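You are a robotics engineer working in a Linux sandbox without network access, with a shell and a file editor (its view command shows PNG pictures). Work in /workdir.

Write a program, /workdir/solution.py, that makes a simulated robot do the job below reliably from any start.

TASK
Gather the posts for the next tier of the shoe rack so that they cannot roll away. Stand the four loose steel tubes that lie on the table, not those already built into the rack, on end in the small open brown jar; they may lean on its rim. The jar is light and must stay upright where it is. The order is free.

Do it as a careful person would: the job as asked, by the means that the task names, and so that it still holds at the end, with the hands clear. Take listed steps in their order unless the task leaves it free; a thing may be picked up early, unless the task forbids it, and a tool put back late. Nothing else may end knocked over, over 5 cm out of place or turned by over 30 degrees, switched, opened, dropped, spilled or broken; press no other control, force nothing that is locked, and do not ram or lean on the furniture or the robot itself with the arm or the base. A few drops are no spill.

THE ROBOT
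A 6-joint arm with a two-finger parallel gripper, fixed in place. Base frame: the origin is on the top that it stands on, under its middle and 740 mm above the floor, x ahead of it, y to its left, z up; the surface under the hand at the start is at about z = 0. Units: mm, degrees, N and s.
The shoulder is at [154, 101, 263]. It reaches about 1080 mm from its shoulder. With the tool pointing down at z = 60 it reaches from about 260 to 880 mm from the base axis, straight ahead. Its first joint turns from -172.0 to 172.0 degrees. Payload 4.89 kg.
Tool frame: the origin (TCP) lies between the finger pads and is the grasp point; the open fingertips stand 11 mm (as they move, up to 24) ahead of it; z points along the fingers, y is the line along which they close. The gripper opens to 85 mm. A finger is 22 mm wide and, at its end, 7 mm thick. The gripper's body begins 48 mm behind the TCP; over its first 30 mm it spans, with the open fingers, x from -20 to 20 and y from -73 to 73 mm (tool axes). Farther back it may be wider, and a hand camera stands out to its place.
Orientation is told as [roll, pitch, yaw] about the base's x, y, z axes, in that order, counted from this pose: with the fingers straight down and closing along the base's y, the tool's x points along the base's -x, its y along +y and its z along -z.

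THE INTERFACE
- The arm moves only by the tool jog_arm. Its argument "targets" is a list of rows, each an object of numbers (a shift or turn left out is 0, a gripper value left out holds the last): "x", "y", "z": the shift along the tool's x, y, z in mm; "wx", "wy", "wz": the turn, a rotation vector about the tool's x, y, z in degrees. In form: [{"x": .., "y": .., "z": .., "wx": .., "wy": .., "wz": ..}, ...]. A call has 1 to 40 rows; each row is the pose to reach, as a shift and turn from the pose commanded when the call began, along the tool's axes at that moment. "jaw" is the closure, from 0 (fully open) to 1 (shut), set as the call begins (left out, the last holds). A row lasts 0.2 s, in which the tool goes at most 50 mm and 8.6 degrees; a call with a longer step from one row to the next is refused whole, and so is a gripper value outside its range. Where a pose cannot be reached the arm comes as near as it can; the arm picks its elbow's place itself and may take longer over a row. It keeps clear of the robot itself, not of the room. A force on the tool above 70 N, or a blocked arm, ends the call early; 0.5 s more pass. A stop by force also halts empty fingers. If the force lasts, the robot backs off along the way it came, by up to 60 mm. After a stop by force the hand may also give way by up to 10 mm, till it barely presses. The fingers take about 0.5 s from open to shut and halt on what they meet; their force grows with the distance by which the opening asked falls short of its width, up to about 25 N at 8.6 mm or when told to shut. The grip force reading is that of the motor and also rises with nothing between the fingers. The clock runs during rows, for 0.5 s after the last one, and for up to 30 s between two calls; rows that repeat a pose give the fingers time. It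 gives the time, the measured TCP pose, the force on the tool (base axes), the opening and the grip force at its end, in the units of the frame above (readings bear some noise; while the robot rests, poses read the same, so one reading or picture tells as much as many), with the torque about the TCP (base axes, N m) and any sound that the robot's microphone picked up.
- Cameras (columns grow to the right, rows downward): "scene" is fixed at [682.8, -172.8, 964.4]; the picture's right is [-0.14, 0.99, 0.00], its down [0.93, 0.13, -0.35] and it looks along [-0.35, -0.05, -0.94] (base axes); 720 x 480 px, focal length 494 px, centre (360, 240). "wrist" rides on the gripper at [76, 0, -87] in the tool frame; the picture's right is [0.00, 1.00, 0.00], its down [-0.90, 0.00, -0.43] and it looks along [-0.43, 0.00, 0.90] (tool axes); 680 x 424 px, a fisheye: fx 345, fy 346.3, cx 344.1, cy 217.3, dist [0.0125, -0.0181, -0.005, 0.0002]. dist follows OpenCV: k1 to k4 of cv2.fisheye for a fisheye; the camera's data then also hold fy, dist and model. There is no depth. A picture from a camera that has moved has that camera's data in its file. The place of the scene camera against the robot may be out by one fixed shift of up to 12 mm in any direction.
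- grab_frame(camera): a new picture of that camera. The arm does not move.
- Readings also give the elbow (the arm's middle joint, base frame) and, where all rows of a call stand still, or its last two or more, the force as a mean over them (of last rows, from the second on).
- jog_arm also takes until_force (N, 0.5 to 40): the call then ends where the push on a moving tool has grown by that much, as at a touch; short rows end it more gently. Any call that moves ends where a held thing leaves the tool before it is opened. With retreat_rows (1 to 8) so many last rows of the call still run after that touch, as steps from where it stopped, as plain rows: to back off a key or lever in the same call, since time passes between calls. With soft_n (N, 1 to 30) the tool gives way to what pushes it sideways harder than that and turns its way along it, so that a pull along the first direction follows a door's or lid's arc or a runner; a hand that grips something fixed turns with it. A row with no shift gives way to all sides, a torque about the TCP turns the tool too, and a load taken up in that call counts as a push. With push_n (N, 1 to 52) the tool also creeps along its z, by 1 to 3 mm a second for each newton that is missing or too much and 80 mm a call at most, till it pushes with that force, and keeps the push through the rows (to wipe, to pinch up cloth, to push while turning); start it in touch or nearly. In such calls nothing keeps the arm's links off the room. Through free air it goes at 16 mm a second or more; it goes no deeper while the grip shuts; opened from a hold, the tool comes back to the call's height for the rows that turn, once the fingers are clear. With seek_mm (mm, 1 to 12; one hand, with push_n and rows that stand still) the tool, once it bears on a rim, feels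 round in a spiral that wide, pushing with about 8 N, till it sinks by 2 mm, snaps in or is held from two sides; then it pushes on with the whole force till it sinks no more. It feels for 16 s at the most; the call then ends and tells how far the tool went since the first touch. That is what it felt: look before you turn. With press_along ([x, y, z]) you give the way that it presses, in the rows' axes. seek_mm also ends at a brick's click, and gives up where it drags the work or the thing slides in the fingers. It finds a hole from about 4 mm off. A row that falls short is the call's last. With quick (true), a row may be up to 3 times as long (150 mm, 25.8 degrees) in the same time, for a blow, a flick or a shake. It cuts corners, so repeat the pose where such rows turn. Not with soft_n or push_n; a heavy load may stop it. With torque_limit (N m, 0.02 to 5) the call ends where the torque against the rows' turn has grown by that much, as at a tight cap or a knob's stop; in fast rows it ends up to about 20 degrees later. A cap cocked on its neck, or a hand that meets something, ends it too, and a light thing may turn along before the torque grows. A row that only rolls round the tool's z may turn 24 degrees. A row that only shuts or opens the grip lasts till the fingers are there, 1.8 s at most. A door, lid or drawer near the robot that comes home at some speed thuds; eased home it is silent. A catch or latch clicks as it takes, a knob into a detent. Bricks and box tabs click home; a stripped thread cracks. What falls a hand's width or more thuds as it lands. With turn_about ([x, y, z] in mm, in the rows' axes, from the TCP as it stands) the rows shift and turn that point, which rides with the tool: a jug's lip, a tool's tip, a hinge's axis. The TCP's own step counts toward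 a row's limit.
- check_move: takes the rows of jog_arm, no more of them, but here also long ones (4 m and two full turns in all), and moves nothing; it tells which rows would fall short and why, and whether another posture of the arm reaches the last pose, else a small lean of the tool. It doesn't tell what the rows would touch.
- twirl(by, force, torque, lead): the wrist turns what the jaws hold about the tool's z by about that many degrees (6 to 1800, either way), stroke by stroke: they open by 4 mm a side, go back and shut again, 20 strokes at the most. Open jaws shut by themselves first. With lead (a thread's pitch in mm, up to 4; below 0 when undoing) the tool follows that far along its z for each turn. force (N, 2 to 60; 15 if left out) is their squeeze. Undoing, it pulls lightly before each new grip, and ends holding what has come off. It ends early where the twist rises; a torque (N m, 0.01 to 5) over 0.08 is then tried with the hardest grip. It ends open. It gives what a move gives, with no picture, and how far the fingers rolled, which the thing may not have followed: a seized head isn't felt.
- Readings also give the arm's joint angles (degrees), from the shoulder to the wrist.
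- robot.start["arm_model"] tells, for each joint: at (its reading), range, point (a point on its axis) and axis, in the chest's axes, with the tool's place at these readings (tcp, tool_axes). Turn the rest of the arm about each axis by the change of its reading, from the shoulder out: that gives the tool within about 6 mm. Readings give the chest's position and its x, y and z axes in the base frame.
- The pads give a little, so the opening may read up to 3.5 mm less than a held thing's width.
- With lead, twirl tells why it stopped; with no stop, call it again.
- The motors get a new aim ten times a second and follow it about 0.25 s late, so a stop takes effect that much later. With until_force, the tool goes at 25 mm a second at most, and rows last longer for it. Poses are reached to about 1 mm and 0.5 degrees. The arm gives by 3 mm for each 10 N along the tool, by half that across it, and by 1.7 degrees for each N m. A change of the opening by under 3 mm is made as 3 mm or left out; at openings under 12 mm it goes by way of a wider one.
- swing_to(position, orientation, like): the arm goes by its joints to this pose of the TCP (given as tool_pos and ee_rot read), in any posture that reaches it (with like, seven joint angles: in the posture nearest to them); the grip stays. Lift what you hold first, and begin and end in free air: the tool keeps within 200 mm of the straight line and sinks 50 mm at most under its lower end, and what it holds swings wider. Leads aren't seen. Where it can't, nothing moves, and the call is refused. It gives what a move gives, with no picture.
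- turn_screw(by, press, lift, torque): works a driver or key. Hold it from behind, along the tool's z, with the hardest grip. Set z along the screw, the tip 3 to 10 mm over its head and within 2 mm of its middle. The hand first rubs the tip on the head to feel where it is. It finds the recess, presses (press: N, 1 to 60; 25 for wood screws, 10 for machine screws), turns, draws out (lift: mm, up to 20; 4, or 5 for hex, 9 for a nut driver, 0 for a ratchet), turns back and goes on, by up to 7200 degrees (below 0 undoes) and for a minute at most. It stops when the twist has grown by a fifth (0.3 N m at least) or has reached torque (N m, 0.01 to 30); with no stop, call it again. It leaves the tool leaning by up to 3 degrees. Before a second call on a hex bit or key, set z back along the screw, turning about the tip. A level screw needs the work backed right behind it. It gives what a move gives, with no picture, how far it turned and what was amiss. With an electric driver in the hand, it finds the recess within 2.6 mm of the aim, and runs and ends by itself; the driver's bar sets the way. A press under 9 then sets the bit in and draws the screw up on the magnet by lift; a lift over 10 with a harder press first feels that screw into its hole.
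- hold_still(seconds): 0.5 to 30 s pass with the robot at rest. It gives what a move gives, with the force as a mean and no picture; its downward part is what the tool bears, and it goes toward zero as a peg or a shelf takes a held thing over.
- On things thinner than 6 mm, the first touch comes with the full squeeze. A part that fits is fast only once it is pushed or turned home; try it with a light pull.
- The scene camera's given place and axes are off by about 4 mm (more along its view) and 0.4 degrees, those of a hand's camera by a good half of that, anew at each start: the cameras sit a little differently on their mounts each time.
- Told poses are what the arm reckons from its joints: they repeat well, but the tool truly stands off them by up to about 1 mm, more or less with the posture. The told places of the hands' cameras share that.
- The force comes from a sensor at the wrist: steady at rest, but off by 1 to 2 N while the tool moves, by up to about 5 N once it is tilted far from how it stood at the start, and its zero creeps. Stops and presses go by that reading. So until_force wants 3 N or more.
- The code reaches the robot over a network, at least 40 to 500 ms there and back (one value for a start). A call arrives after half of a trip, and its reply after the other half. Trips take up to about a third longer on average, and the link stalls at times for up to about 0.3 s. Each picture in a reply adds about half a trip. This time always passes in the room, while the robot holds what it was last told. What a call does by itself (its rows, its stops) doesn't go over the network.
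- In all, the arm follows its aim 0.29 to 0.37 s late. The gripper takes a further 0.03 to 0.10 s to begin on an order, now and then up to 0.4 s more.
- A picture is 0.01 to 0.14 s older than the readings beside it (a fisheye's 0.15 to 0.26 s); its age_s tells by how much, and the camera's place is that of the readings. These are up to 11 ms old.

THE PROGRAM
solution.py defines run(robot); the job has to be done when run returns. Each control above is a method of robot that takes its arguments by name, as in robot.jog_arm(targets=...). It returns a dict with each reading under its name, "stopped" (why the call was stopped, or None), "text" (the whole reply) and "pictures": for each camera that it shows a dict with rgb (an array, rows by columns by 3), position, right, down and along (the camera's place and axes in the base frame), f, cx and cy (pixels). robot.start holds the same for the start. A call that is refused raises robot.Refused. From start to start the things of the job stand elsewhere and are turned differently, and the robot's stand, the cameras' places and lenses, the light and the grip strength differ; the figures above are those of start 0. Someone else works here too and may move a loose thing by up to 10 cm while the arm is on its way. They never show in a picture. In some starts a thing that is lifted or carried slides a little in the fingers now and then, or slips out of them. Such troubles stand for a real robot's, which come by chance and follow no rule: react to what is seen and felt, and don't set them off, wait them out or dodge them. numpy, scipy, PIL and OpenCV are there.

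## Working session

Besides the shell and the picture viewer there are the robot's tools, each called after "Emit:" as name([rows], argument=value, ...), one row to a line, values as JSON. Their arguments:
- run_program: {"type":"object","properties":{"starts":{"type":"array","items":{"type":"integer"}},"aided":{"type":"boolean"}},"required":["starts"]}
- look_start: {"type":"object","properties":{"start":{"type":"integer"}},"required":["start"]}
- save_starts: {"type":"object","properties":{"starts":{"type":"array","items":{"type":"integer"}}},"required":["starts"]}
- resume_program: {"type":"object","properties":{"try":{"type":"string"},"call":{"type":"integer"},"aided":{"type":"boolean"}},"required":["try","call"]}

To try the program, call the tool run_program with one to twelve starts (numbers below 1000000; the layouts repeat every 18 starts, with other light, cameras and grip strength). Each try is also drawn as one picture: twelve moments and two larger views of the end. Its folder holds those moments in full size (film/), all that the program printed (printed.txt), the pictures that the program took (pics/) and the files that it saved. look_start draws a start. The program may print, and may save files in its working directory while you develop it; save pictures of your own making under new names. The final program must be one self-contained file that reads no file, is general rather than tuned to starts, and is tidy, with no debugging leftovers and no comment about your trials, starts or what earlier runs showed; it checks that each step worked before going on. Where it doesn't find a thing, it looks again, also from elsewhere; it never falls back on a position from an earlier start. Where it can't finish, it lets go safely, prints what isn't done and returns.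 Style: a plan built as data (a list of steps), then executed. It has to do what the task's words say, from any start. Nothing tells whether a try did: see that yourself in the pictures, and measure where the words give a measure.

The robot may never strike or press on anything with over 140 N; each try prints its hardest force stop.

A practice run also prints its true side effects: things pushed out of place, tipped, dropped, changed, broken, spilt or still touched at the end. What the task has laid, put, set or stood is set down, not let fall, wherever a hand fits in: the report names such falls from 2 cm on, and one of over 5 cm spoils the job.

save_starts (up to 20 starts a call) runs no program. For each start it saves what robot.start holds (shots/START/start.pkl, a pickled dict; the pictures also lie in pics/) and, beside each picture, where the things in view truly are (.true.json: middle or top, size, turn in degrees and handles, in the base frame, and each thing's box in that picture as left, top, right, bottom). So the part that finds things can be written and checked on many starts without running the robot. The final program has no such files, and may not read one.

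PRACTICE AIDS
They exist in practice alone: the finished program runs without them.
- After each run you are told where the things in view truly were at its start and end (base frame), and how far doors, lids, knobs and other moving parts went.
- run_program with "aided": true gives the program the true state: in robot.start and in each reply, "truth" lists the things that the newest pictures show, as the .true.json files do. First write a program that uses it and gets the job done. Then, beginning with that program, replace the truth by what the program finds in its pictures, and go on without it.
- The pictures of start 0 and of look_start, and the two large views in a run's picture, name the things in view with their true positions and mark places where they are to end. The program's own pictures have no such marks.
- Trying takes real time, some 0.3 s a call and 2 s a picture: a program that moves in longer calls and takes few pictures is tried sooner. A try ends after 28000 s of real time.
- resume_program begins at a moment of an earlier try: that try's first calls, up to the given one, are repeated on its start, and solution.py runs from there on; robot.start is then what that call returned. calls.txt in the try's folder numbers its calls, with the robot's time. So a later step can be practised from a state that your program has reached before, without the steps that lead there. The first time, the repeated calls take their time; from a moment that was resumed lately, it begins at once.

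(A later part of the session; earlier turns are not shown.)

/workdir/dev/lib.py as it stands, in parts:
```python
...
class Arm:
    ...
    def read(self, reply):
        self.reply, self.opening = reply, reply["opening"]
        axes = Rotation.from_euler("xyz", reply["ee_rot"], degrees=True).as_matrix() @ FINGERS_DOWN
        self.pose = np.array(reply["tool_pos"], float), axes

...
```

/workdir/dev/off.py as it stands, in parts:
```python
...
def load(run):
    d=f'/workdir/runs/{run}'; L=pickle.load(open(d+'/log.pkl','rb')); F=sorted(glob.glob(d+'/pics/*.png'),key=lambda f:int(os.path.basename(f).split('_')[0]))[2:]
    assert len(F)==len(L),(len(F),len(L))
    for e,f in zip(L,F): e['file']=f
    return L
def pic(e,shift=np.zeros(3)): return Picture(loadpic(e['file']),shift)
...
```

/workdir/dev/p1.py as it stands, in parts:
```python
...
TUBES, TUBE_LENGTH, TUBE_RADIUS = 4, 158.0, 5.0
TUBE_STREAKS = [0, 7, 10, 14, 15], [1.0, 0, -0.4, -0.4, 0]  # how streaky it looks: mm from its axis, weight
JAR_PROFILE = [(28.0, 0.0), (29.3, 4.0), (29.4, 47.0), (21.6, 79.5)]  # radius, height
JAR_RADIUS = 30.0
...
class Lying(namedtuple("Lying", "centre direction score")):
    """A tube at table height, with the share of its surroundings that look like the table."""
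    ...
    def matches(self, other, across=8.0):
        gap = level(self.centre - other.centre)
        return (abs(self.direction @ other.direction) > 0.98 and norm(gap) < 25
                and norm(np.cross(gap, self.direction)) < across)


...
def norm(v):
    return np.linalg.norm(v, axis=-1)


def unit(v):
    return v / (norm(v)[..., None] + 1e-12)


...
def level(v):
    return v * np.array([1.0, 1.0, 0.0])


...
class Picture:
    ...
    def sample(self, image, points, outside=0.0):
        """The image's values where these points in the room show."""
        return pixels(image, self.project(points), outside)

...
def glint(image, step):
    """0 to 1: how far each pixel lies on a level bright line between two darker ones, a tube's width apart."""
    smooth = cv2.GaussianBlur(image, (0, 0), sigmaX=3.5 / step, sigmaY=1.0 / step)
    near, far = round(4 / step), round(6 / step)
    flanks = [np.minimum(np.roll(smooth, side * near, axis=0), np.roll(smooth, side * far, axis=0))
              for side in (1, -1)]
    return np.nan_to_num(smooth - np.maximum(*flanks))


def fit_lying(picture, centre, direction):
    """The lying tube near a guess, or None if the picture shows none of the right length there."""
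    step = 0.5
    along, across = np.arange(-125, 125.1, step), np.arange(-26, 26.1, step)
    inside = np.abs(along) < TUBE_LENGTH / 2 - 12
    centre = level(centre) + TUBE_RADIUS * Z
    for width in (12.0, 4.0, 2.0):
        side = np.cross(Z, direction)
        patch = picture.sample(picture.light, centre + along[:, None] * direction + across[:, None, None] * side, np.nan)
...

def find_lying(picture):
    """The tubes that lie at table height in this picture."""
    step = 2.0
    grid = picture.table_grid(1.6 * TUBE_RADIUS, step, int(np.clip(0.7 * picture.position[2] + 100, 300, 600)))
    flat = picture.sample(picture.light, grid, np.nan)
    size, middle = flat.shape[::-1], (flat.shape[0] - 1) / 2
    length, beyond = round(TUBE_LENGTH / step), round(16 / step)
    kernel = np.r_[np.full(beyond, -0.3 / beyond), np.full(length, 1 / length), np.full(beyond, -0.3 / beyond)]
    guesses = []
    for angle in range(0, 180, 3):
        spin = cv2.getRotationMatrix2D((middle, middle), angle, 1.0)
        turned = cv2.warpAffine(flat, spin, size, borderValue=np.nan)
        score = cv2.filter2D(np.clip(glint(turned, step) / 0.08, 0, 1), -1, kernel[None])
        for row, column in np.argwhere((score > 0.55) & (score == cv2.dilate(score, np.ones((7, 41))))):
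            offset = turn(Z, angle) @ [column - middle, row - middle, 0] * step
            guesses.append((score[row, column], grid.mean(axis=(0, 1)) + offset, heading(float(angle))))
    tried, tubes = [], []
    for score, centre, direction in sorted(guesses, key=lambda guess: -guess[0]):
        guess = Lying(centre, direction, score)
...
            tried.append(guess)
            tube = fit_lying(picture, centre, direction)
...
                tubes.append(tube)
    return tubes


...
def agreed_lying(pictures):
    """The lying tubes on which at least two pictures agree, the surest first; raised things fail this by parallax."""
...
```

```bash
cd /workdir/dev; cp p1_old.py p1.py; python - <<'EOF'
s=open('p1.py').read()
old=s[s.index("def fit_lying"):s.index("def find_lying")]
new='''class Strip:
    """The table about a supposed lying tube, seen from straight above with the tube running from left to right."""

    STEP = 0.5
    ALONG, ACROSS = np.arange(-125, 125.1, STEP), np.arange(-26, 26.1, STEP)
    INNER, ON_TUBE = np.abs(ALONG) < TUBE_LENGTH / 2 - 12, np.abs(ACROSS) < TUBE_RADIUS

    def __init__(self, picture, centre, direction):
        self.picture, self.centre, self.direction = picture, level(centre) + TUBE_RADIUS * Z, direction
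        self.side = np.cross(Z, direction)
        points = self.centre + self.ALONG[:, None] * direction + self.ACROSS[:, None, None] * self.side
        self.light = picture.sample(picture.light, points, np.nan)
        smooth = cv2.GaussianBlur(np.log(self.light + 0.1), (0, 0), sigmaX=1.0 / self.STEP, sigmaY=0.5 / self.STEP)
        self.streaks, self.steps = np.nan_to_num(np.abs(np.gradient(smooth, self.STEP)))
        self.glint = glint(self.light, self.STEP)

    def aligned(self, widths=(12.0, 4.0, 2.0)):
        """The strip moved sideways and turned so that the tube runs along its middle."""
        if not widths:
            return self
        ridge = ndimage.correlate1d(np.sqrt(self.streaks), np.interp(np.abs(self.ACROSS), *TUBE_STREAKS), axis=0)
        ridge += 6 * np.clip(self.glint, 0, 0.3)
        width = widths[0]
        offsets, slopes = np.meshgrid(np.arange(-width, width + 0.1, self.STEP), np.linspace(-1, 1, 17) * width / 130)
        rows = (offsets.reshape(-1, 1) + slopes.reshape(-1, 1) * self.ALONG[self.INNER] - self.ACROSS[0]) / self.STEP
        best = np.argmax(ridge[np.rint(rows).astype(int), np.flatnonzero(self.INNER)].mean(axis=1))
        centre, direction = self.centre + offsets.flat[best] * self.side, self.direction + slopes.flat[best] * self.side
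        return Strip(self.picture, centre, unit(direction)).aligned(widths[1:])

    def shine(self):
        """0 to 1 all along the strip: how clearly a bright line runs down its middle."""
        return np.clip(self.glint[np.abs(self.ACROSS) < 3].max(axis=0) / GLINT, 0, 1)

    def tube(self, along):
        beside = self.light[np.abs(np.abs(self.ACROSS) - 14) < 5][:, self.INNER]
        return Lying(self.centre + along * self.direction, self.direction, np.mean((beside > 0.4) & (beside < 1.4)))

    def tube_by_length(self):
        """For a distant view: the tube, if a streaky or bright line of just its length shows."""
        middle = len(self.ALONG) // 2
        for profile in (self.shine(), self.streaks[self.ON_TUBE].mean(axis=0)):
            strength = np.median(profile[self.INNER])
            runs, _ = ndimage.label(ndimage.binary_closing(profile > 0.5 * strength, np.ones(round(6 / self.STEP))))
            run = self.ALONG[runs == runs[middle]]
            if strength > 0.02 and runs[middle] and -6 < np.ptp(run) - TUBE_LENGTH < 14:
                return self.tube(run.mean())
        return None

    def tube_by_ends(self):
        """For a close view: the tube, if a bright line shows with a crosswise edge at each of its ends."""
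        steps = self.steps[self.ON_TUBE].mean(axis=0)
        edges = steps / (steps + 3 * np.median(steps[self.INNER]) + 0.003)
        half, slack = round(TUBE_LENGTH / 2 / self.STEP), round(4 / self.STEP)
        middles = np.arange(half + slack, len(self.ALONG) - half - slack)
        ends = (ndimage.maximum_filter1d(edges, slack + 1) + 0.2 * edges)[np.array([middles - half, middles + half])]
        shine = ndimage.uniform_filter1d(self.shine(), 2 * half)[middles]
        best = np.argmax(ends.sum(axis=0) + ends.min(axis=0) + 3 * shine)
        return self.tube(self.ALONG[middles[best]]) if ends[:, best].min() > 0.4 and shine[best] > 0.55 else None


'''
s=s.replace(old,new)
s=s.replace("tube = fit_lying(picture, centre, direction)","tube = Strip(picture, centre, direction).aligned().tube_by_length()")
s=s.replace("glint(turned, step) / 0.08","glint(turned, step) / GLINT")
s=s.replace("JAR_PROFILE =","GLINT = 0.08  # by which its middle is brighter than its flanks, at the least\nJAR_PROFILE =",1)
s=s.replace('"""0 to 1: how far each pixel lies on a level bright line between two darker ones, a tube\'s width apart."""','"""By how much each pixel lies on a level bright line between two darker ones, a tube\'s width apart."""')
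s+='''

def support(pictures, tube):
    """0 to 1: how clearly the pictures taken nearest to it show a bright line where this tube would lie."""
    strips = [Strip(picture, tube.centre, tube.direction)
              for picture in sorted(pictures, key=lambda picture: norm(picture.position - tube.centre))]
    shines = [strip.shine()[Strip.INNER].mean() for strip in strips if np.mean(strip.light > 0) > 0.9]
    return np.median(shines[:5]) if shines else 0.0
'''
open('p1.py','w').write(s)
EOF
cat p1.py p2.py p2b.py p3.py > lib.py; cat > t28.py <<'EOF'
from off import *
from multiprocessing import Pool
def surveys(L):
    out=[]; 
    for i,e in enumerate(L):
        if e['camera']=='scene': out.append([]); skip=True; continue
        if e['step'] in('survey','search'):
            if skip: skip=False; continue
            out[-1].append((i,e))
    return [s for s in out if len(s)>2]
def work(run):
    cv2.setNumThreads(1)
    L=load(run); first=None; R=[]
    for s in surveys(L):
        nxt=next((e for e in L[s[-1][0]:] if e['step']=='approach'),None)
        if nxt is None: continue
        E=[e for k,(i,e) in enumerate(s) if k==0 or norm(e['pose'][0]-s[k-1][1]['pose'][0])>5]
        PS=[pic(e,nxt['shift']) for e in E]; first=first or PS; old=[Lying(*t) for t in nxt['lying']]
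        T=agreed_lying(PS)
        for t in T: R.append((run[4:],round(nxt['time']),t.centre[:2].round().astype(int).tolist(),sum(any(t.matches(o) for o in p.lying) for p in PS),len(PS),round(t.score,2),round(support(PS,t),2),round(support(first,t),2),any(t.matches(o) for o in old)))
        for o in old:
            if not any(t.matches(o) for t in T): R.append((run[4:],round(nxt['time']),o.centre[:2].round().astype(int).tolist(),0,len(PS),round(o.score,2),round(support(PS,o),2),round(support(first,o),2),'LOST'))
    return R
if __name__=='__main__':
    runs=[os.path.basename(d) for d in sorted(glob.glob('/workdir/runs/015_*'))]
    R=sum(Pool(2).map(work,runs),[]); pickle.dump(R,open('/tmp/r.pkl','wb'))
    good=[r for r in R if r[8] is True and r[5]>.95 and r[6]>.9 and r[3]>2]
    print(len(good),'plain; min votes',min(r[3] for r in good), 'first support of moved:',sorted(r[7] for r in good if r[7]<.9)[-8:])
    for r in R:
        if r not in good: print(*r)
EOF
python t28.py
```

```text
135 plain; min votes 3 first support of moved: [0.75, 0.78, 0.79, 0.79, 0.79, 0.79, 0.79, 0.79]
start130 175 [382, -449] 2 8 1.0 0.84 0.07 True
start130 271 [361, -457] 2 6 0.89 0.74 0.02 True
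start130 573 [537, -14] 2 8 1.0 0.92 1.0 True
start130 818 [529, 34] 2 7 0.56 0.88 1.0 False
start130 922 [446, -32] 2 7 0.55 0.03 0.0 False
start131 74 [749, 162] 3 8 0.91 0.8 0.8 False
start131 74 [459, 38] 2 8 0.65 0.97 0.97 False
start131 74 [509, 83] 2 8 0.59 0.96 0.96 False
start131 74 [635, 196] 2 8 0.58 0.72 0.72 False
start131 198 [759, 181] 3 9 0.98 1.0 0.65 False
start131 198 [494, -187] 4 9 0.82 1.0 0.02 True
start131 198 [514, 86] 4 9 0.57 0.84 0.91 False
start131 335 [318, 28] 2 8 0.31 1.0 0.03 True
start131 577 [320, 26] 5 8 0.3 1.0 0.03 True
start131 577 [765, 197] 2 8 0.89 0.01 0.01 False
start131 577 [514, 85] 2 8 0.57 0.76 0.88 False
start131 741 [320, 27] 3 5 0.39 1.0 0.02 False
start131 741 [768, 207] 0 5 0.88 0.12 0.09 LOST
start131 741 [500, 19] 3 5 1.0 0.89 1.0 True
start131 741 [460, -101] 2 5 0.96 0.22 0.25 True
start131 741 [766, 201] 2 5 0.81 0.1 0.04 True
start131 741 [736, 297] 2 5 0.59 0.6 0.07 False
start131 994 [320, 28] 7 11 0.29 1.0 0.03 True
start131 994 [740, 155] 2 11 0.98 0.71 0.83 False
start131 994 [501, 77] 2 11 0.6 0.95 1.0 False
start131 994 [634, 201] 2 11 0.59 0.65 0.0 False
start131 994 [525, 97] 2 11 0.54 0.8 0.8 False
start131 1133 [453, -27] 7 8 0.85 1.0 0.05 True
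start131 1133 [753, 163] 2 8 1.0 0.01 0.14 False
start131 1133 [514, 84] 3 8 0.54 0.8 0.82 False
start131 1133 [320, 28] 5 8 0.27 1.0 0.03 True
start131 1133 [479, 58] 2 8 0.71 1.0 1.0 False
start131 1387 [1117, -251] 2 8 0.86 0.05 0.49 False
start131 1387 [634, 200] 2 8 0.6 0.66 0.15 False
start131 1497 [737, 154] 3 7 0.95 0.2 0.72 False
start131 1497 [513, 86] 2 7 0.65 0.91 0.92 False
start131 1497 [732, 304] 2 7 0.59 0.7 0.0 False
start132 54 [548, -442] 2 7 0.56 0.65 0.65 False
start132 54 [562, -292] 2 7 0.53 0.0 0.0 False
start132 167 [549, -413] 2 8 0.77 0.78 0.86 False
start132 167 [552, -371] 2 8 0.67 0.8 0.92 False
start132 275 [569, -128] 5 8 1.0 1.0 0.01 False
start132 275 [551, -400] 0 8 0.88 0.93 0.94 LOST
start132 495 [569, -129] 3 9 1.0 0.9 0.01 True
start132 495 [550, -389] 3 9 0.8 1.0 0.99 False
start132 495 [550, -415] 2 9 0.61 0.84 0.86 False
start132 615 [594, 15] 0 7 0.96 0.65 0.0 LOST
start132 836 [481, 6] 2 6 1.0 0.96 0.01 True
start132 944 [480, 8] 2 7 1.0 0.85 0.0 True
start132 1154 [453, 50] 3 6 1.0 0.85 0.01 True
start133 70 [542, 47] 3 8 0.52 0.94 0.94 False
start133 311 [457, -456] 2 8 1.0 0.7 0.04 True
start133 532 [556, -183] 2 8 0.99 0.85 0.07 True
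start133 532 [786, 148] 2 8 0.91 0.0 0.03 False
start133 689 [413, -455] 2 8 0.99 0.96 0.01 True
start133 1061 [526, 32] 2 7 0.81 1.0 1.0 False
start133 1409 [452, -383] 2 6 0.96 0.52 0.01 True
start133 1409 [532, 40] 2 6 0.7 0.58 0.97 False
start133 1540 [536, 43] 2 7 0.55 0.91 0.96 False
start135 60 [436, 692] 2 7 1.0 0.79 0.79 True
start135 60 [76, 700] 2 7 0.58 0.67 0.67 False
start135 191 [120, 655] 5 10 0.56 1.0 1.0 False
start135 350 [105, 672] 2 8 0.66 1.0 0.99 False
start135 535 [232, 520] 6 8 0.73 1.0 0.04 True
start135 617 [195, 723] 6 7 1.0 0.9 1.0 True
start135 617 [232, 521] 6 7 0.7 1.0 0.04 True
start135 699 [239, 766] 5 7 1.0 0.6 0.99 True
start135 699 [196, 722] 5 7 1.0 0.82 1.0 True
start135 699 [231, 521] 6 7 0.72 1.0 0.04 True
start135 1223 [-11, 947] 2 23 0.99 0.67 0.96 False
start135 1223 [-293, 647] 2 23 0.99 0.03 0.0 False
start135 1223 [-52, 348] 0 23 0.48 0.04 0.25 LOST
start135 1223 [-52, 347] 2 12 0.49 0.13 0.25 True
start135 1484 [13, 944] 2 28 1.0 0.84 0.04 False
start135 1484 [-246, 607] 0 28 0.98 0.16 0.0 LOST
start135 1715 [347, 506] 3 8 1.0 0.76 0.01 True
start135 1715 [-18, 816] 2 8 0.57 0.64 0.13 True
start135 1833 [132, 649] 0 8 0.89 0.44 0.45 LOST
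start137 81 [57, 593] 2 10 0.59 0.1 0.1 False
start137 81 [599, 130] 0 10 1.0 0.54 0.54 LOST
start137 196 [354, 360] 2 8 0.56 0.84 0.6 False
start137 312 [361, 541] 2 8 0.6 0.34 0.13 False
start137 490 [349, 349] 2 8 0.8 0.87 0.82 False
start137 708 [509, 298] 8 8 1.0 0.9 0.29 True
start137 708 [453, 615] 3 8 0.95 1.0 0.0 False
start137 708 [350, 353] 2 8 0.85 0.93 0.92 False
```

```bash
cd /workdir/dev; ls; cat build.sh; wc -l p1.py p2.py p2b.py p3.py; cat p1.py
```

```text
aid1.py
base.py
build.sh
camtruth.pkl
e1.py
e2.py
e3.py
e4.py
inj.py
inj2.py
lib.py
log.py
mont.py
off.py
p1.py
p1_old.py
p2.py
p2b.py
p3.py
t1.py
t10.py
t11.py
t12.py
t13.py
t14.py
t15.py
t16.py
t17.py
t18.py
t19.py
t2.py
t20.py
t21.py
t22.py
t23.py
t24.py
t25.py
t26.py
t27.py
t28.py
t3.py
t4.py
t5.py
t6.py
t7.py
t8.py
t9.py
t_col.py
t_prof.py
#!/bin/bash
cd /workdir/dev; cat p1.py p2.py p2b.py p3.py > lib.py; cat lib.py "$@" > ../solution.py; python -c "import ast;ast.parse(open('/workdir/solution.py').read())"; python -m pyflakes lib.py 2>/dev/null
  389 p1.py
  320 p2.py
   73 p2b.py
  336 p3.py
 1118 total
"""Stand the four loose steel tubes on end in the small brown jar.

A tube is pinched near one end by a leaning hand, turned upright, measured in the fingers against
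the jar, lowered along the freest line to the jar's floor and leant against the rim beside the others.
Lengths are in mm and angles in degrees; a pose is a pair (TCP position, tool axes as columns).
"""
from collections import namedtuple
from functools import cached_property

import cv2
import numpy as np
from scipy import ndimage
from scipy.spatial.transform import Rotation

X, Y, Z = np.eye(3)
FINGERS_DOWN = np.diag([-1.0, 1.0, -1.0])

TUBES, TUBE_LENGTH, TUBE_RADIUS = 4, 158.0, 5.0
TUBE_STREAKS = [0, 7, 10, 14, 15], [1.0, 0, -0.4, -0.4, 0]  # how streaky it looks: mm from its axis, weight
GLINT = 0.08  # by which its middle is brighter than its flanks, at the least
JAR_PROFILE = [(28.0, 0.0), (29.3, 4.0), (29.4, 47.0), (21.6, 79.5)]  # radius, height
JAR_RADIUS = 30.0
JAR_FLOOR, JAR_NECK, JAR_RIM = 4.0, 62.0, 80.0  # heights
FLOOR_RADIUS, NECK_RADIUS = 25.0, 19.0  # inside

FULL_OPENING, PICK_OPENING, RELEASE_OPENING = 85.0, 28.0, 16.0
PAD_HALF_WIDTH, OPEN_TIP, SHUT_TIP = 11.0, 11.0, 24.0
PAD_OUTLINE = [  # edges of an open pad that the wrist camera sees against the room: start, end, outward
    [(11.0, 44.0, 8.4), (11.0, 48.0, 8.4), (0.0, 0.0, 0.8)],
    [(11.0, 49.1, 7.0), (11.0, 49.1, 2.0), (0.0, 0.6, 0.0)],
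    [(7.0, 42.5, 11.0), (-7.0, 42.5, 11.0), (0.0, -0.6, 0.0)],
    [(-10.6, 42.5, 7.0), (-10.6, 42.5, -13.0), (0.0, -0.6, 0.0)]]
TALLEST = 280.0  # whatever hides the table is reckoned with up to this height

GRIPS = [(45.0, 40.0), (35.0, 42.0), (45.0, 27.0), (45.0, 52.0), (25.0, 48.0)]  # lean, stub; the best first
TABLE_GAP, HOVER = 0.6, 110.0  # of the fingers over the table: as they pinch, and for the last look
GAUGE_HEIGHT, CLEAR_HEIGHT = 96.0, 178.0  # of a held tube's foot: clear of the jar, clear of standing tubes
REST_SLANT = 11.5  # by which a resting tube leans between the jar's floor and its rim
REST_GAP, FINGER_GAP, RETREAT = 1.5, 2.5, 50.0
SURVEY_HEIGHT, INSPECTION_HEIGHT = 440.0, 340.0  # of the wrist camera
SHOVE = 100.0  # how far someone may move a loose thing
JAR_SHOWN = 0.55  # the share of its outline by which the jar is known
ATTEMPTS = 10

Standing = namedtuple("Standing", "foot top")  # from the middle of the jar's base


class Lying(namedtuple("Lying", "centre direction score")):
    """A tube at table height, with the share of its surroundings that look like the table."""

    def ends(self, inset=0.0):
        return [self.centre + side * (TUBE_LENGTH / 2 - inset) * self.direction for side in (1, -1)]

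    def matches(self, other, across=8.0):
        gap = level(self.centre - other.centre)
        return (abs(self.direction @ other.direction) > 0.98 and norm(gap) < 25
                and norm(np.cross(gap, self.direction)) < across)


class Setback(Exception):
    """A step did not have the effect that it should have."""


class OutOfReach(Setback):
    """The arm cannot take a pose."""


class Hopeless(Exception):
    """What the job needs is not to be found anywhere within reach."""


# ---------------------------------------------------------------- geometry

def norm(v):
    return np.linalg.norm(v, axis=-1)


def unit(v):
    return v / (norm(v)[..., None] + 1e-12)


def dot(a, b):
    return np.sum(a * b, axis=-1)


def level(v):
    return v * np.array([1.0, 1.0, 0.0])


def heading(degrees):
    angle = np.radians(degrees)
    return np.stack([np.cos(angle), np.sin(angle), np.zeros_like(angle)], axis=-1)


def turn(axis, degrees):
    """Rotation matrices about one axis."""
    angle = np.radians(np.asarray(degrees, float))[..., None, None]
    cross = np.cross(np.eye(3), axis)
    return np.eye(3) + np.sin(angle) * cross + (1 - np.cos(angle)) * (cross @ cross)


def apply(axes, vector):
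    return (axes @ np.asarray(vector)[..., None])[..., 0]


def disc(radius, step):
    """Level points on a grid within a circle about the origin."""
    ticks = np.arange(-(radius // step), radius // step + 1) * step
    points = np.stack(np.meshgrid(ticks, ticks, [0.0]), axis=-1).reshape(-1, 3)
    return points[norm(points) <= radius]


def segment_distance(points, start, end):
    along = end - start
    share = np.clip(dot(points - start, along) / dot(along, along), 0, 1)
    return norm(points - start - share[..., None] * along)


# ---------------------------------------------------------------- seeing

class Picture:
    """A picture with its camera, its tones measured against those of the pale table."""

    def __init__(self, data, shift=np.zeros(3)):
        self.data = data
        self.axes = np.array([data["right"], data["down"], data["along"]], float)
        self.position = data["position"] + shift @ self.axes
        colour = cv2.GaussianBlur(np.asarray(data["rgb"], np.float32), (0, 0), 0.6)
        grey = colour.mean(axis=2)
        self.colour = colour / np.median(colour[grey >= np.percentile(grey, 55)], axis=0)
        self.light = self.colour.mean(axis=2)
        r, g, b = cv2.split(cv2.GaussianBlur(self.colour, (0, 0), 0.8))
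        self.red = (r - g - 0.8 * np.abs(g - b)) / ((r + g + b) / 3 + 0.15)

    @cached_property
    def unlike_jar(self):
        return self.light - 2 * np.clip(self.red, 0, 0.2)

    @cached_property
    def jar(self):
        return find_jar(self)

    @cached_property
    def lying(self):
        return find_lying(self)

    def project(self, points):
        data = self.data
        x, y, z = np.moveaxis((points - self.position) @ self.axes.T, -1, 0)
        if data.get("model") == "fisheye":
            off_axis = np.hypot(x, y) + 1e-9
            angle = np.minimum(np.arctan2(off_axis, z), 1.3)
            scale = angle * np.polyval([*data["dist"][::-1], 1.0], angle * angle) / off_axis
        else:
            scale = 1 / np.maximum(z, 1e-3)
        return np.stack([data["cx"] + data["f"] * x * scale,
                         data["cy"] + data.get("fy", data["f"]) * y * scale], axis=-1)

    def sample(self, image, points, outside=0.0):
        """The image's values where these points in the room show."""
        return pixels(image, self.project(points), outside)

    def table_grid(self, height, step, reach):
        """A square of points at this height about the place that the camera looks at."""
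        along = self.axes[2]
        middle = level(self.position + along * self.position[2] / max(-along[2], 0.8)) + height * Z
        ticks = np.arange(-reach, reach + 1, step)
        return middle + ticks[None, :, None] * X + ticks[:, None, None] * Y

    @cached_property
    def bare(self):
        """1 where the picture shows the bare table, as wide, even, grey areas; thin lines in them are passed over."""
        colour = cv2.GaussianBlur(self.colour, (0, 0), 2.0)
        light = colour.mean(axis=2)
        slope = ndimage.gaussian_gradient_magnitude(np.log(self.light + 0.05), 1.5)
        even = (light > 0.45) & (np.ptp(colour, axis=2) < 0.1 * light) & (slope < 0.006 + 2.5 * np.median(slope[light > 0.8]))
        labels, _ = ndimage.label(cv2.erode(even.astype(np.uint8), round_brush(7)))
        wide = np.bincount(labels.ravel()) > 0.06 * labels.size
        table = cv2.dilate((wide[labels] & (labels > 0)).astype(np.uint8), round_brush(29))
        return cv2.erode(table, round_brush(27)).astype(np.float32)


def round_brush(size):
    return cv2.getStructuringElement(cv2.MORPH_ELLIPSE, (size, size))


def pixels(image, places, outside=0.0):
    """Interpolated values of an image at (column, row) places of any shape."""
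    flat = places.reshape(-1, 2).astype(np.float32)
    padded = np.pad(flat, ((0, -len(flat) % 1024), (0, 0))).reshape(-1, 1024, 2)
    values = cv2.remap(image, padded, None, cv2.INTER_LINEAR, borderValue=outside)
    return values.ravel()[:len(flat)].reshape(places.shape[:-1])


def camera_error(pictures, pose):
    """How far the wrist camera truly sits from its told place (its own axes), judged by the open fingertips.

    The last picture is taken at the pose; the others lend the pads a pale background."""
    light = np.log(np.max([picture.light for picture in pictures], axis=0) + 0.1)
    edges = np.array([PAD_OUTLINE, np.multiply(PAD_OUTLINE, [1, -1, 1])]).reshape(-1, 3, 3)
    position, axes = pose
    points = position + np.linspace(edges[:, 0], edges[:, 1], 8).reshape(-1, 3) @ axes.T
    outward = np.tile(edges[:, 2], (8, 1)) @ axes.T
    error, picture = np.zeros(3), pictures[-1]
    for step in (0.7, 0.12):
        ticks = np.arange(-12, 13) * step
        errors = error + np.stack(np.meshgrid(ticks, ticks, 1.7 * ticks), axis=-1).reshape(-1, 1, 3)
        beside, pad = (picture.sample(light, points + sign * outward - errors @ picture.axes) for sign in (1, -1))
        contrast = (beside - pad).mean(axis=1)
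        error = errors[np.argmax(contrast), 0]
    return error if contrast.max() > 0.3 else np.zeros(3)


def jar_outline(picture, base):
    """Points on the jar that form its outline in this picture, and the outline's normals there."""
    points = np.concatenate([base + radius * heading(np.arange(0, 360, 6.0)) + height * Z
                             for radius, height in JAR_PROFILE])
    places = picture.project(points)
    ring = cv2.convexHull(places.astype(np.float32), returnPoints=False)[:, 0]
    ring = np.append(ring, ring[0])
    run = np.append(0, np.cumsum(norm(np.diff(places[ring], axis=0))))
    even = np.linspace(0, run[-1], 72, endpoint=False)
    outline = np.stack([np.interp(even, run, points[ring, i]) for i in range(3)], axis=-1)
    places = picture.project(outline)
    normals = unit(np.roll(places, -1, axis=0) - np.roll(places, 1, axis=0))[:, ::-1] * [1, -1]
    return outline, normals * np.sign(dot(normals, places - places.mean(axis=0)).sum())


def fit_jar(pictures, base, radius):
    """The middle of the upright jar's base near a guess, and the share of its outline that shows."""
    for reach, step, depth in ((radius, 2.0, 2.0), (3.0, 0.3, 1.2)):
        shifts = disc(reach, step)
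        contrasts = []
        for picture in pictures:
            outline, normals = jar_outline(picture, base)
            places = picture.project(outline + shifts[:, None])
            contrasts.append(pixels(picture.unlike_jar, places + depth * normals, np.nan)
                             - pixels(picture.unlike_jar, places - depth * normals, np.nan))
        contrasts = np.concatenate(contrasts, axis=1)
        best = np.argmax(np.nansum(np.minimum(contrasts, 0.6), axis=1))
        base = base + shifts[best]
    return base, np.sum(contrasts[best] > 0.1) / max(np.isfinite(contrasts[best]).sum(), 36)


def find_jar(picture):
    """The middle of the jar's base, or None if the picture shows no upright brown jar."""
    grid = picture.table_grid(45.0, 3.0, 750)
    brown = (picture.red > 0.06) & (picture.red < 0.3) & (picture.light < 0.55)
    share = ndimage.uniform_filter(picture.sample(brown.astype(np.float32), grid), 19)
    peaks = np.argwhere((share > 0.25) & (share == ndimage.maximum_filter(share, 25)))
    found = []
    for row, column in sorted(peaks, key=lambda peak: -share[tuple(peak)])[:6]:
        base, shown = fit_jar([picture], level(grid[row, column]), 24.0)
        outline, _ = jar_outline(picture, base)
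        body = picture.sample(picture.red, 0.85 * outline + 0.15 * outline.mean(axis=0))
        if shown > JAR_SHOWN + 0.07 and 0.045 < np.median(body) < 0.25:
            found.append((shown, base))
    return max(found, key=lambda entry: entry[0])[1] if found else None


def glint(image, step):
    """By how much each pixel lies on a level bright line between two darker ones, a tube's width apart."""
    smooth = cv2.GaussianBlur(image, (0, 0), sigmaX=3.5 / step, sigmaY=1.0 / step)
    near, far = round(4 / step), round(6 / step)
    flanks = [np.minimum(np.roll(smooth, side * near, axis=0), np.roll(smooth, side * far, axis=0))
              for side in (1, -1)]
    return np.nan_to_num(smooth - np.maximum(*flanks))


class Strip:
    """The table about a supposed lying tube, seen from straight above with the tube running from left to right."""

    STEP = 0.5
    ALONG, ACROSS = np.arange(-125, 125.1, STEP), np.arange(-26, 26.1, STEP)
    INNER, ON_TUBE = np.abs(ALONG) < TUBE_LENGTH / 2 - 12, np.abs(ACROSS) < TUBE_RADIUS

    def __init__(self, picture, centre, direction):
        self.picture, self.centre, self.direction = picture, level(centre) + TUBE_RADIUS * Z, direction
        self.side = np.cross(Z, direction)
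        points = self.centre + self.ALONG[:, None] * direction + self.ACROSS[:, None, None] * self.side
        self.light = picture.sample(picture.light, points, np.nan)
        smooth = cv2.GaussianBlur(np.log(self.light + 0.1), (0, 0), sigmaX=1.0 / self.STEP, sigmaY=0.5 / self.STEP)
        self.streaks, self.steps = np.nan_to_num(np.abs(np.gradient(smooth, self.STEP)))
        self.glint = glint(self.light, self.STEP)

    def aligned(self, widths=(12.0, 4.0, 2.0)):
        """The strip moved sideways and turned so that the tube runs along its middle."""
        if not widths:
            return self
        ridge = ndimage.correlate1d(np.sqrt(self.streaks), np.interp(np.abs(self.ACROSS), *TUBE_STREAKS), axis=0)
        ridge += 6 * np.clip(self.glint, 0, 0.3)
        width = widths[0]
        offsets, slopes = np.meshgrid(np.arange(-width, width + 0.1, self.STEP), np.linspace(-1, 1, 17) * width / 130)
        rows = (offsets.reshape(-1, 1) + slopes.reshape(-1, 1) * self.ALONG[self.INNER] - self.ACROSS[0]) / self.STEP
        best = np.argmax(ridge[np.rint(rows).astype(int), np.flatnonzero(self.INNER)].mean(axis=1))
        centre, direction = self.centre + offsets.flat[best] * self.side, self.direction + slopes.flat[best] * self.side
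        return Strip(self.picture, centre, unit(direction)).aligned(widths[1:])

    def shine(self):
        """0 to 1 all along the strip: how clearly a bright line runs down its middle."""
        return np.clip(self.glint[np.abs(self.ACROSS) < 3].max(axis=0) / GLINT, 0, 1)

    def tube(self, along):
        beside = self.light[np.abs(np.abs(self.ACROSS) - 14) < 5][:, self.INNER]
        return Lying(self.centre + along * self.direction, self.direction, np.mean((beside > 0.4) & (beside < 1.4)))

    def tube_by_length(self):
        """For a distant view: the tube, if a streaky or bright line of just its length shows."""
        middle = len(self.ALONG) // 2
        for profile in (self.shine(), self.streaks[self.ON_TUBE].mean(axis=0)):
            strength = np.median(profile[self.INNER])
            runs, _ = ndimage.label(ndimage.binary_closing(profile > 0.5 * strength, np.ones(round(6 / self.STEP))))
            run = self.ALONG[runs == runs[middle]]
            if strength > 0.02 and runs[middle] and -6 < np.ptp(run) - TUBE_LENGTH < 14:
                return self.tube(run.mean())
        return None

    def tube_by_ends(self):
        """For a close view: the tube, if a bright line shows with a crosswise edge at each of its ends."""
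        steps = self.steps[self.ON_TUBE].mean(axis=0)
        edges = steps / (steps + 3 * np.median(steps[self.INNER]) + 0.003)
        half, slack = round(TUBE_LENGTH / 2 / self.STEP), round(4 / self.STEP)
        middles = np.arange(half + slack, len(self.ALONG) - half - slack)
        ends = (ndimage.maximum_filter1d(edges, slack + 1) + 0.2 * edges)[np.array([middles - half, middles + half])]
        shine = ndimage.uniform_filter1d(self.shine(), 2 * half)[middles]
        best = np.argmax(ends.sum(axis=0) + ends.min(axis=0) + 3 * shine)
        return self.tube(self.ALONG[middles[best]]) if ends[:, best].min() > 0.4 and shine[best] > 0.55 else None


def find_lying(picture):
    """The tubes that lie at table height in this picture."""
    step = 2.0
    grid = picture.table_grid(1.6 * TUBE_RADIUS, step, int(np.clip(0.7 * picture.position[2] + 100, 300, 600)))
    flat = picture.sample(picture.light, grid, np.nan)
    size, middle = flat.shape[::-1], (flat.shape[0] - 1) / 2
    length, beyond = round(TUBE_LENGTH / step), round(16 / step)
    kernel = np.r_[np.full(beyond, -0.3 / beyond), np.full(length, 1 / length), np.full(beyond, -0.3 / beyond)]
    guesses = []
    for angle in range(0, 180, 3):
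        spin = cv2.getRotationMatrix2D((middle, middle), angle, 1.0)
        turned = cv2.warpAffine(flat, spin, size, borderValue=np.nan)
        score = cv2.filter2D(np.clip(glint(turned, step) / GLINT, 0, 1), -1, kernel[None])
        for row, column in np.argwhere((score > 0.55) & (score == cv2.dilate(score, np.ones((7, 41))))):
            offset = turn(Z, angle) @ [column - middle, row - middle, 0] * step
            guesses.append((score[row, column], grid.mean(axis=(0, 1)) + offset, heading(float(angle))))
    tried, tubes = [], []
    for score, centre, direction in sorted(guesses, key=lambda guess: -guess[0]):
        guess = Lying(centre, direction, score)
        if len(tried) < 30 and not any(guess.matches(other) for other in tried + tubes):
            tried.append(guess)
            tube = Strip(picture, centre, direction).aligned().tube_by_length()
            if tube and not any(tube.matches(other) for other in tubes):
                tubes.append(tube)
    return tubes


def agreed_jar(pictures):
    """The place of the jar on which at least two pictures agree, or None."""
    seen = [picture for picture in pictures if picture.jar is not None]
    groups = [[other for other in seen if norm(other.jar - picture.jar) < 20] for picture in seen]
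    group = max(groups, key=len, default=[])
    return fit_jar(group, np.median([picture.jar for picture in group], axis=0), 8.0)[0] if len(group) > 1 else None


def agreed_lying(pictures):
    """The lying tubes on which at least two pictures agree, the surest first; raised things fail this by parallax."""
    groups = []
    for tube in (tube for picture in pictures for tube in picture.lying):
        group = next((group for group in groups if tube.matches(group[0])), None)
        if group:
            group.append(tube._replace(direction=tube.direction * np.sign(tube.direction @ group[0].direction)))
        else:
            groups.append([tube])
    groups.sort(key=lambda group: -sum(tube.score for tube in group))
    medians = [[np.median(values, axis=0) for values in zip(*group)] for group in groups if len(group) > 1]
    tubes = []
    for centre, direction, score in medians:
        tube = Lying(centre, unit(direction), score)
        if not any(tube.matches(other, 1.8 * TUBE_RADIUS) for other in tubes):
            tubes.append(tube)
    return tubes


def support(pictures, tube):
    """0 to 1: how clearly the pictures taken nearest to it show a bright line where this tube would lie."""
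    strips = [Strip(picture, tube.centre, tube.direction)
              for picture in sorted(pictures, key=lambda picture: norm(picture.position - tube.centre))]
    shines = [strip.shine()[Strip.INNER].mean() for strip in strips if np.mean(strip.light > 0) > 0.9]
    return np.median(shines[:5]) if shines else 0.0
```

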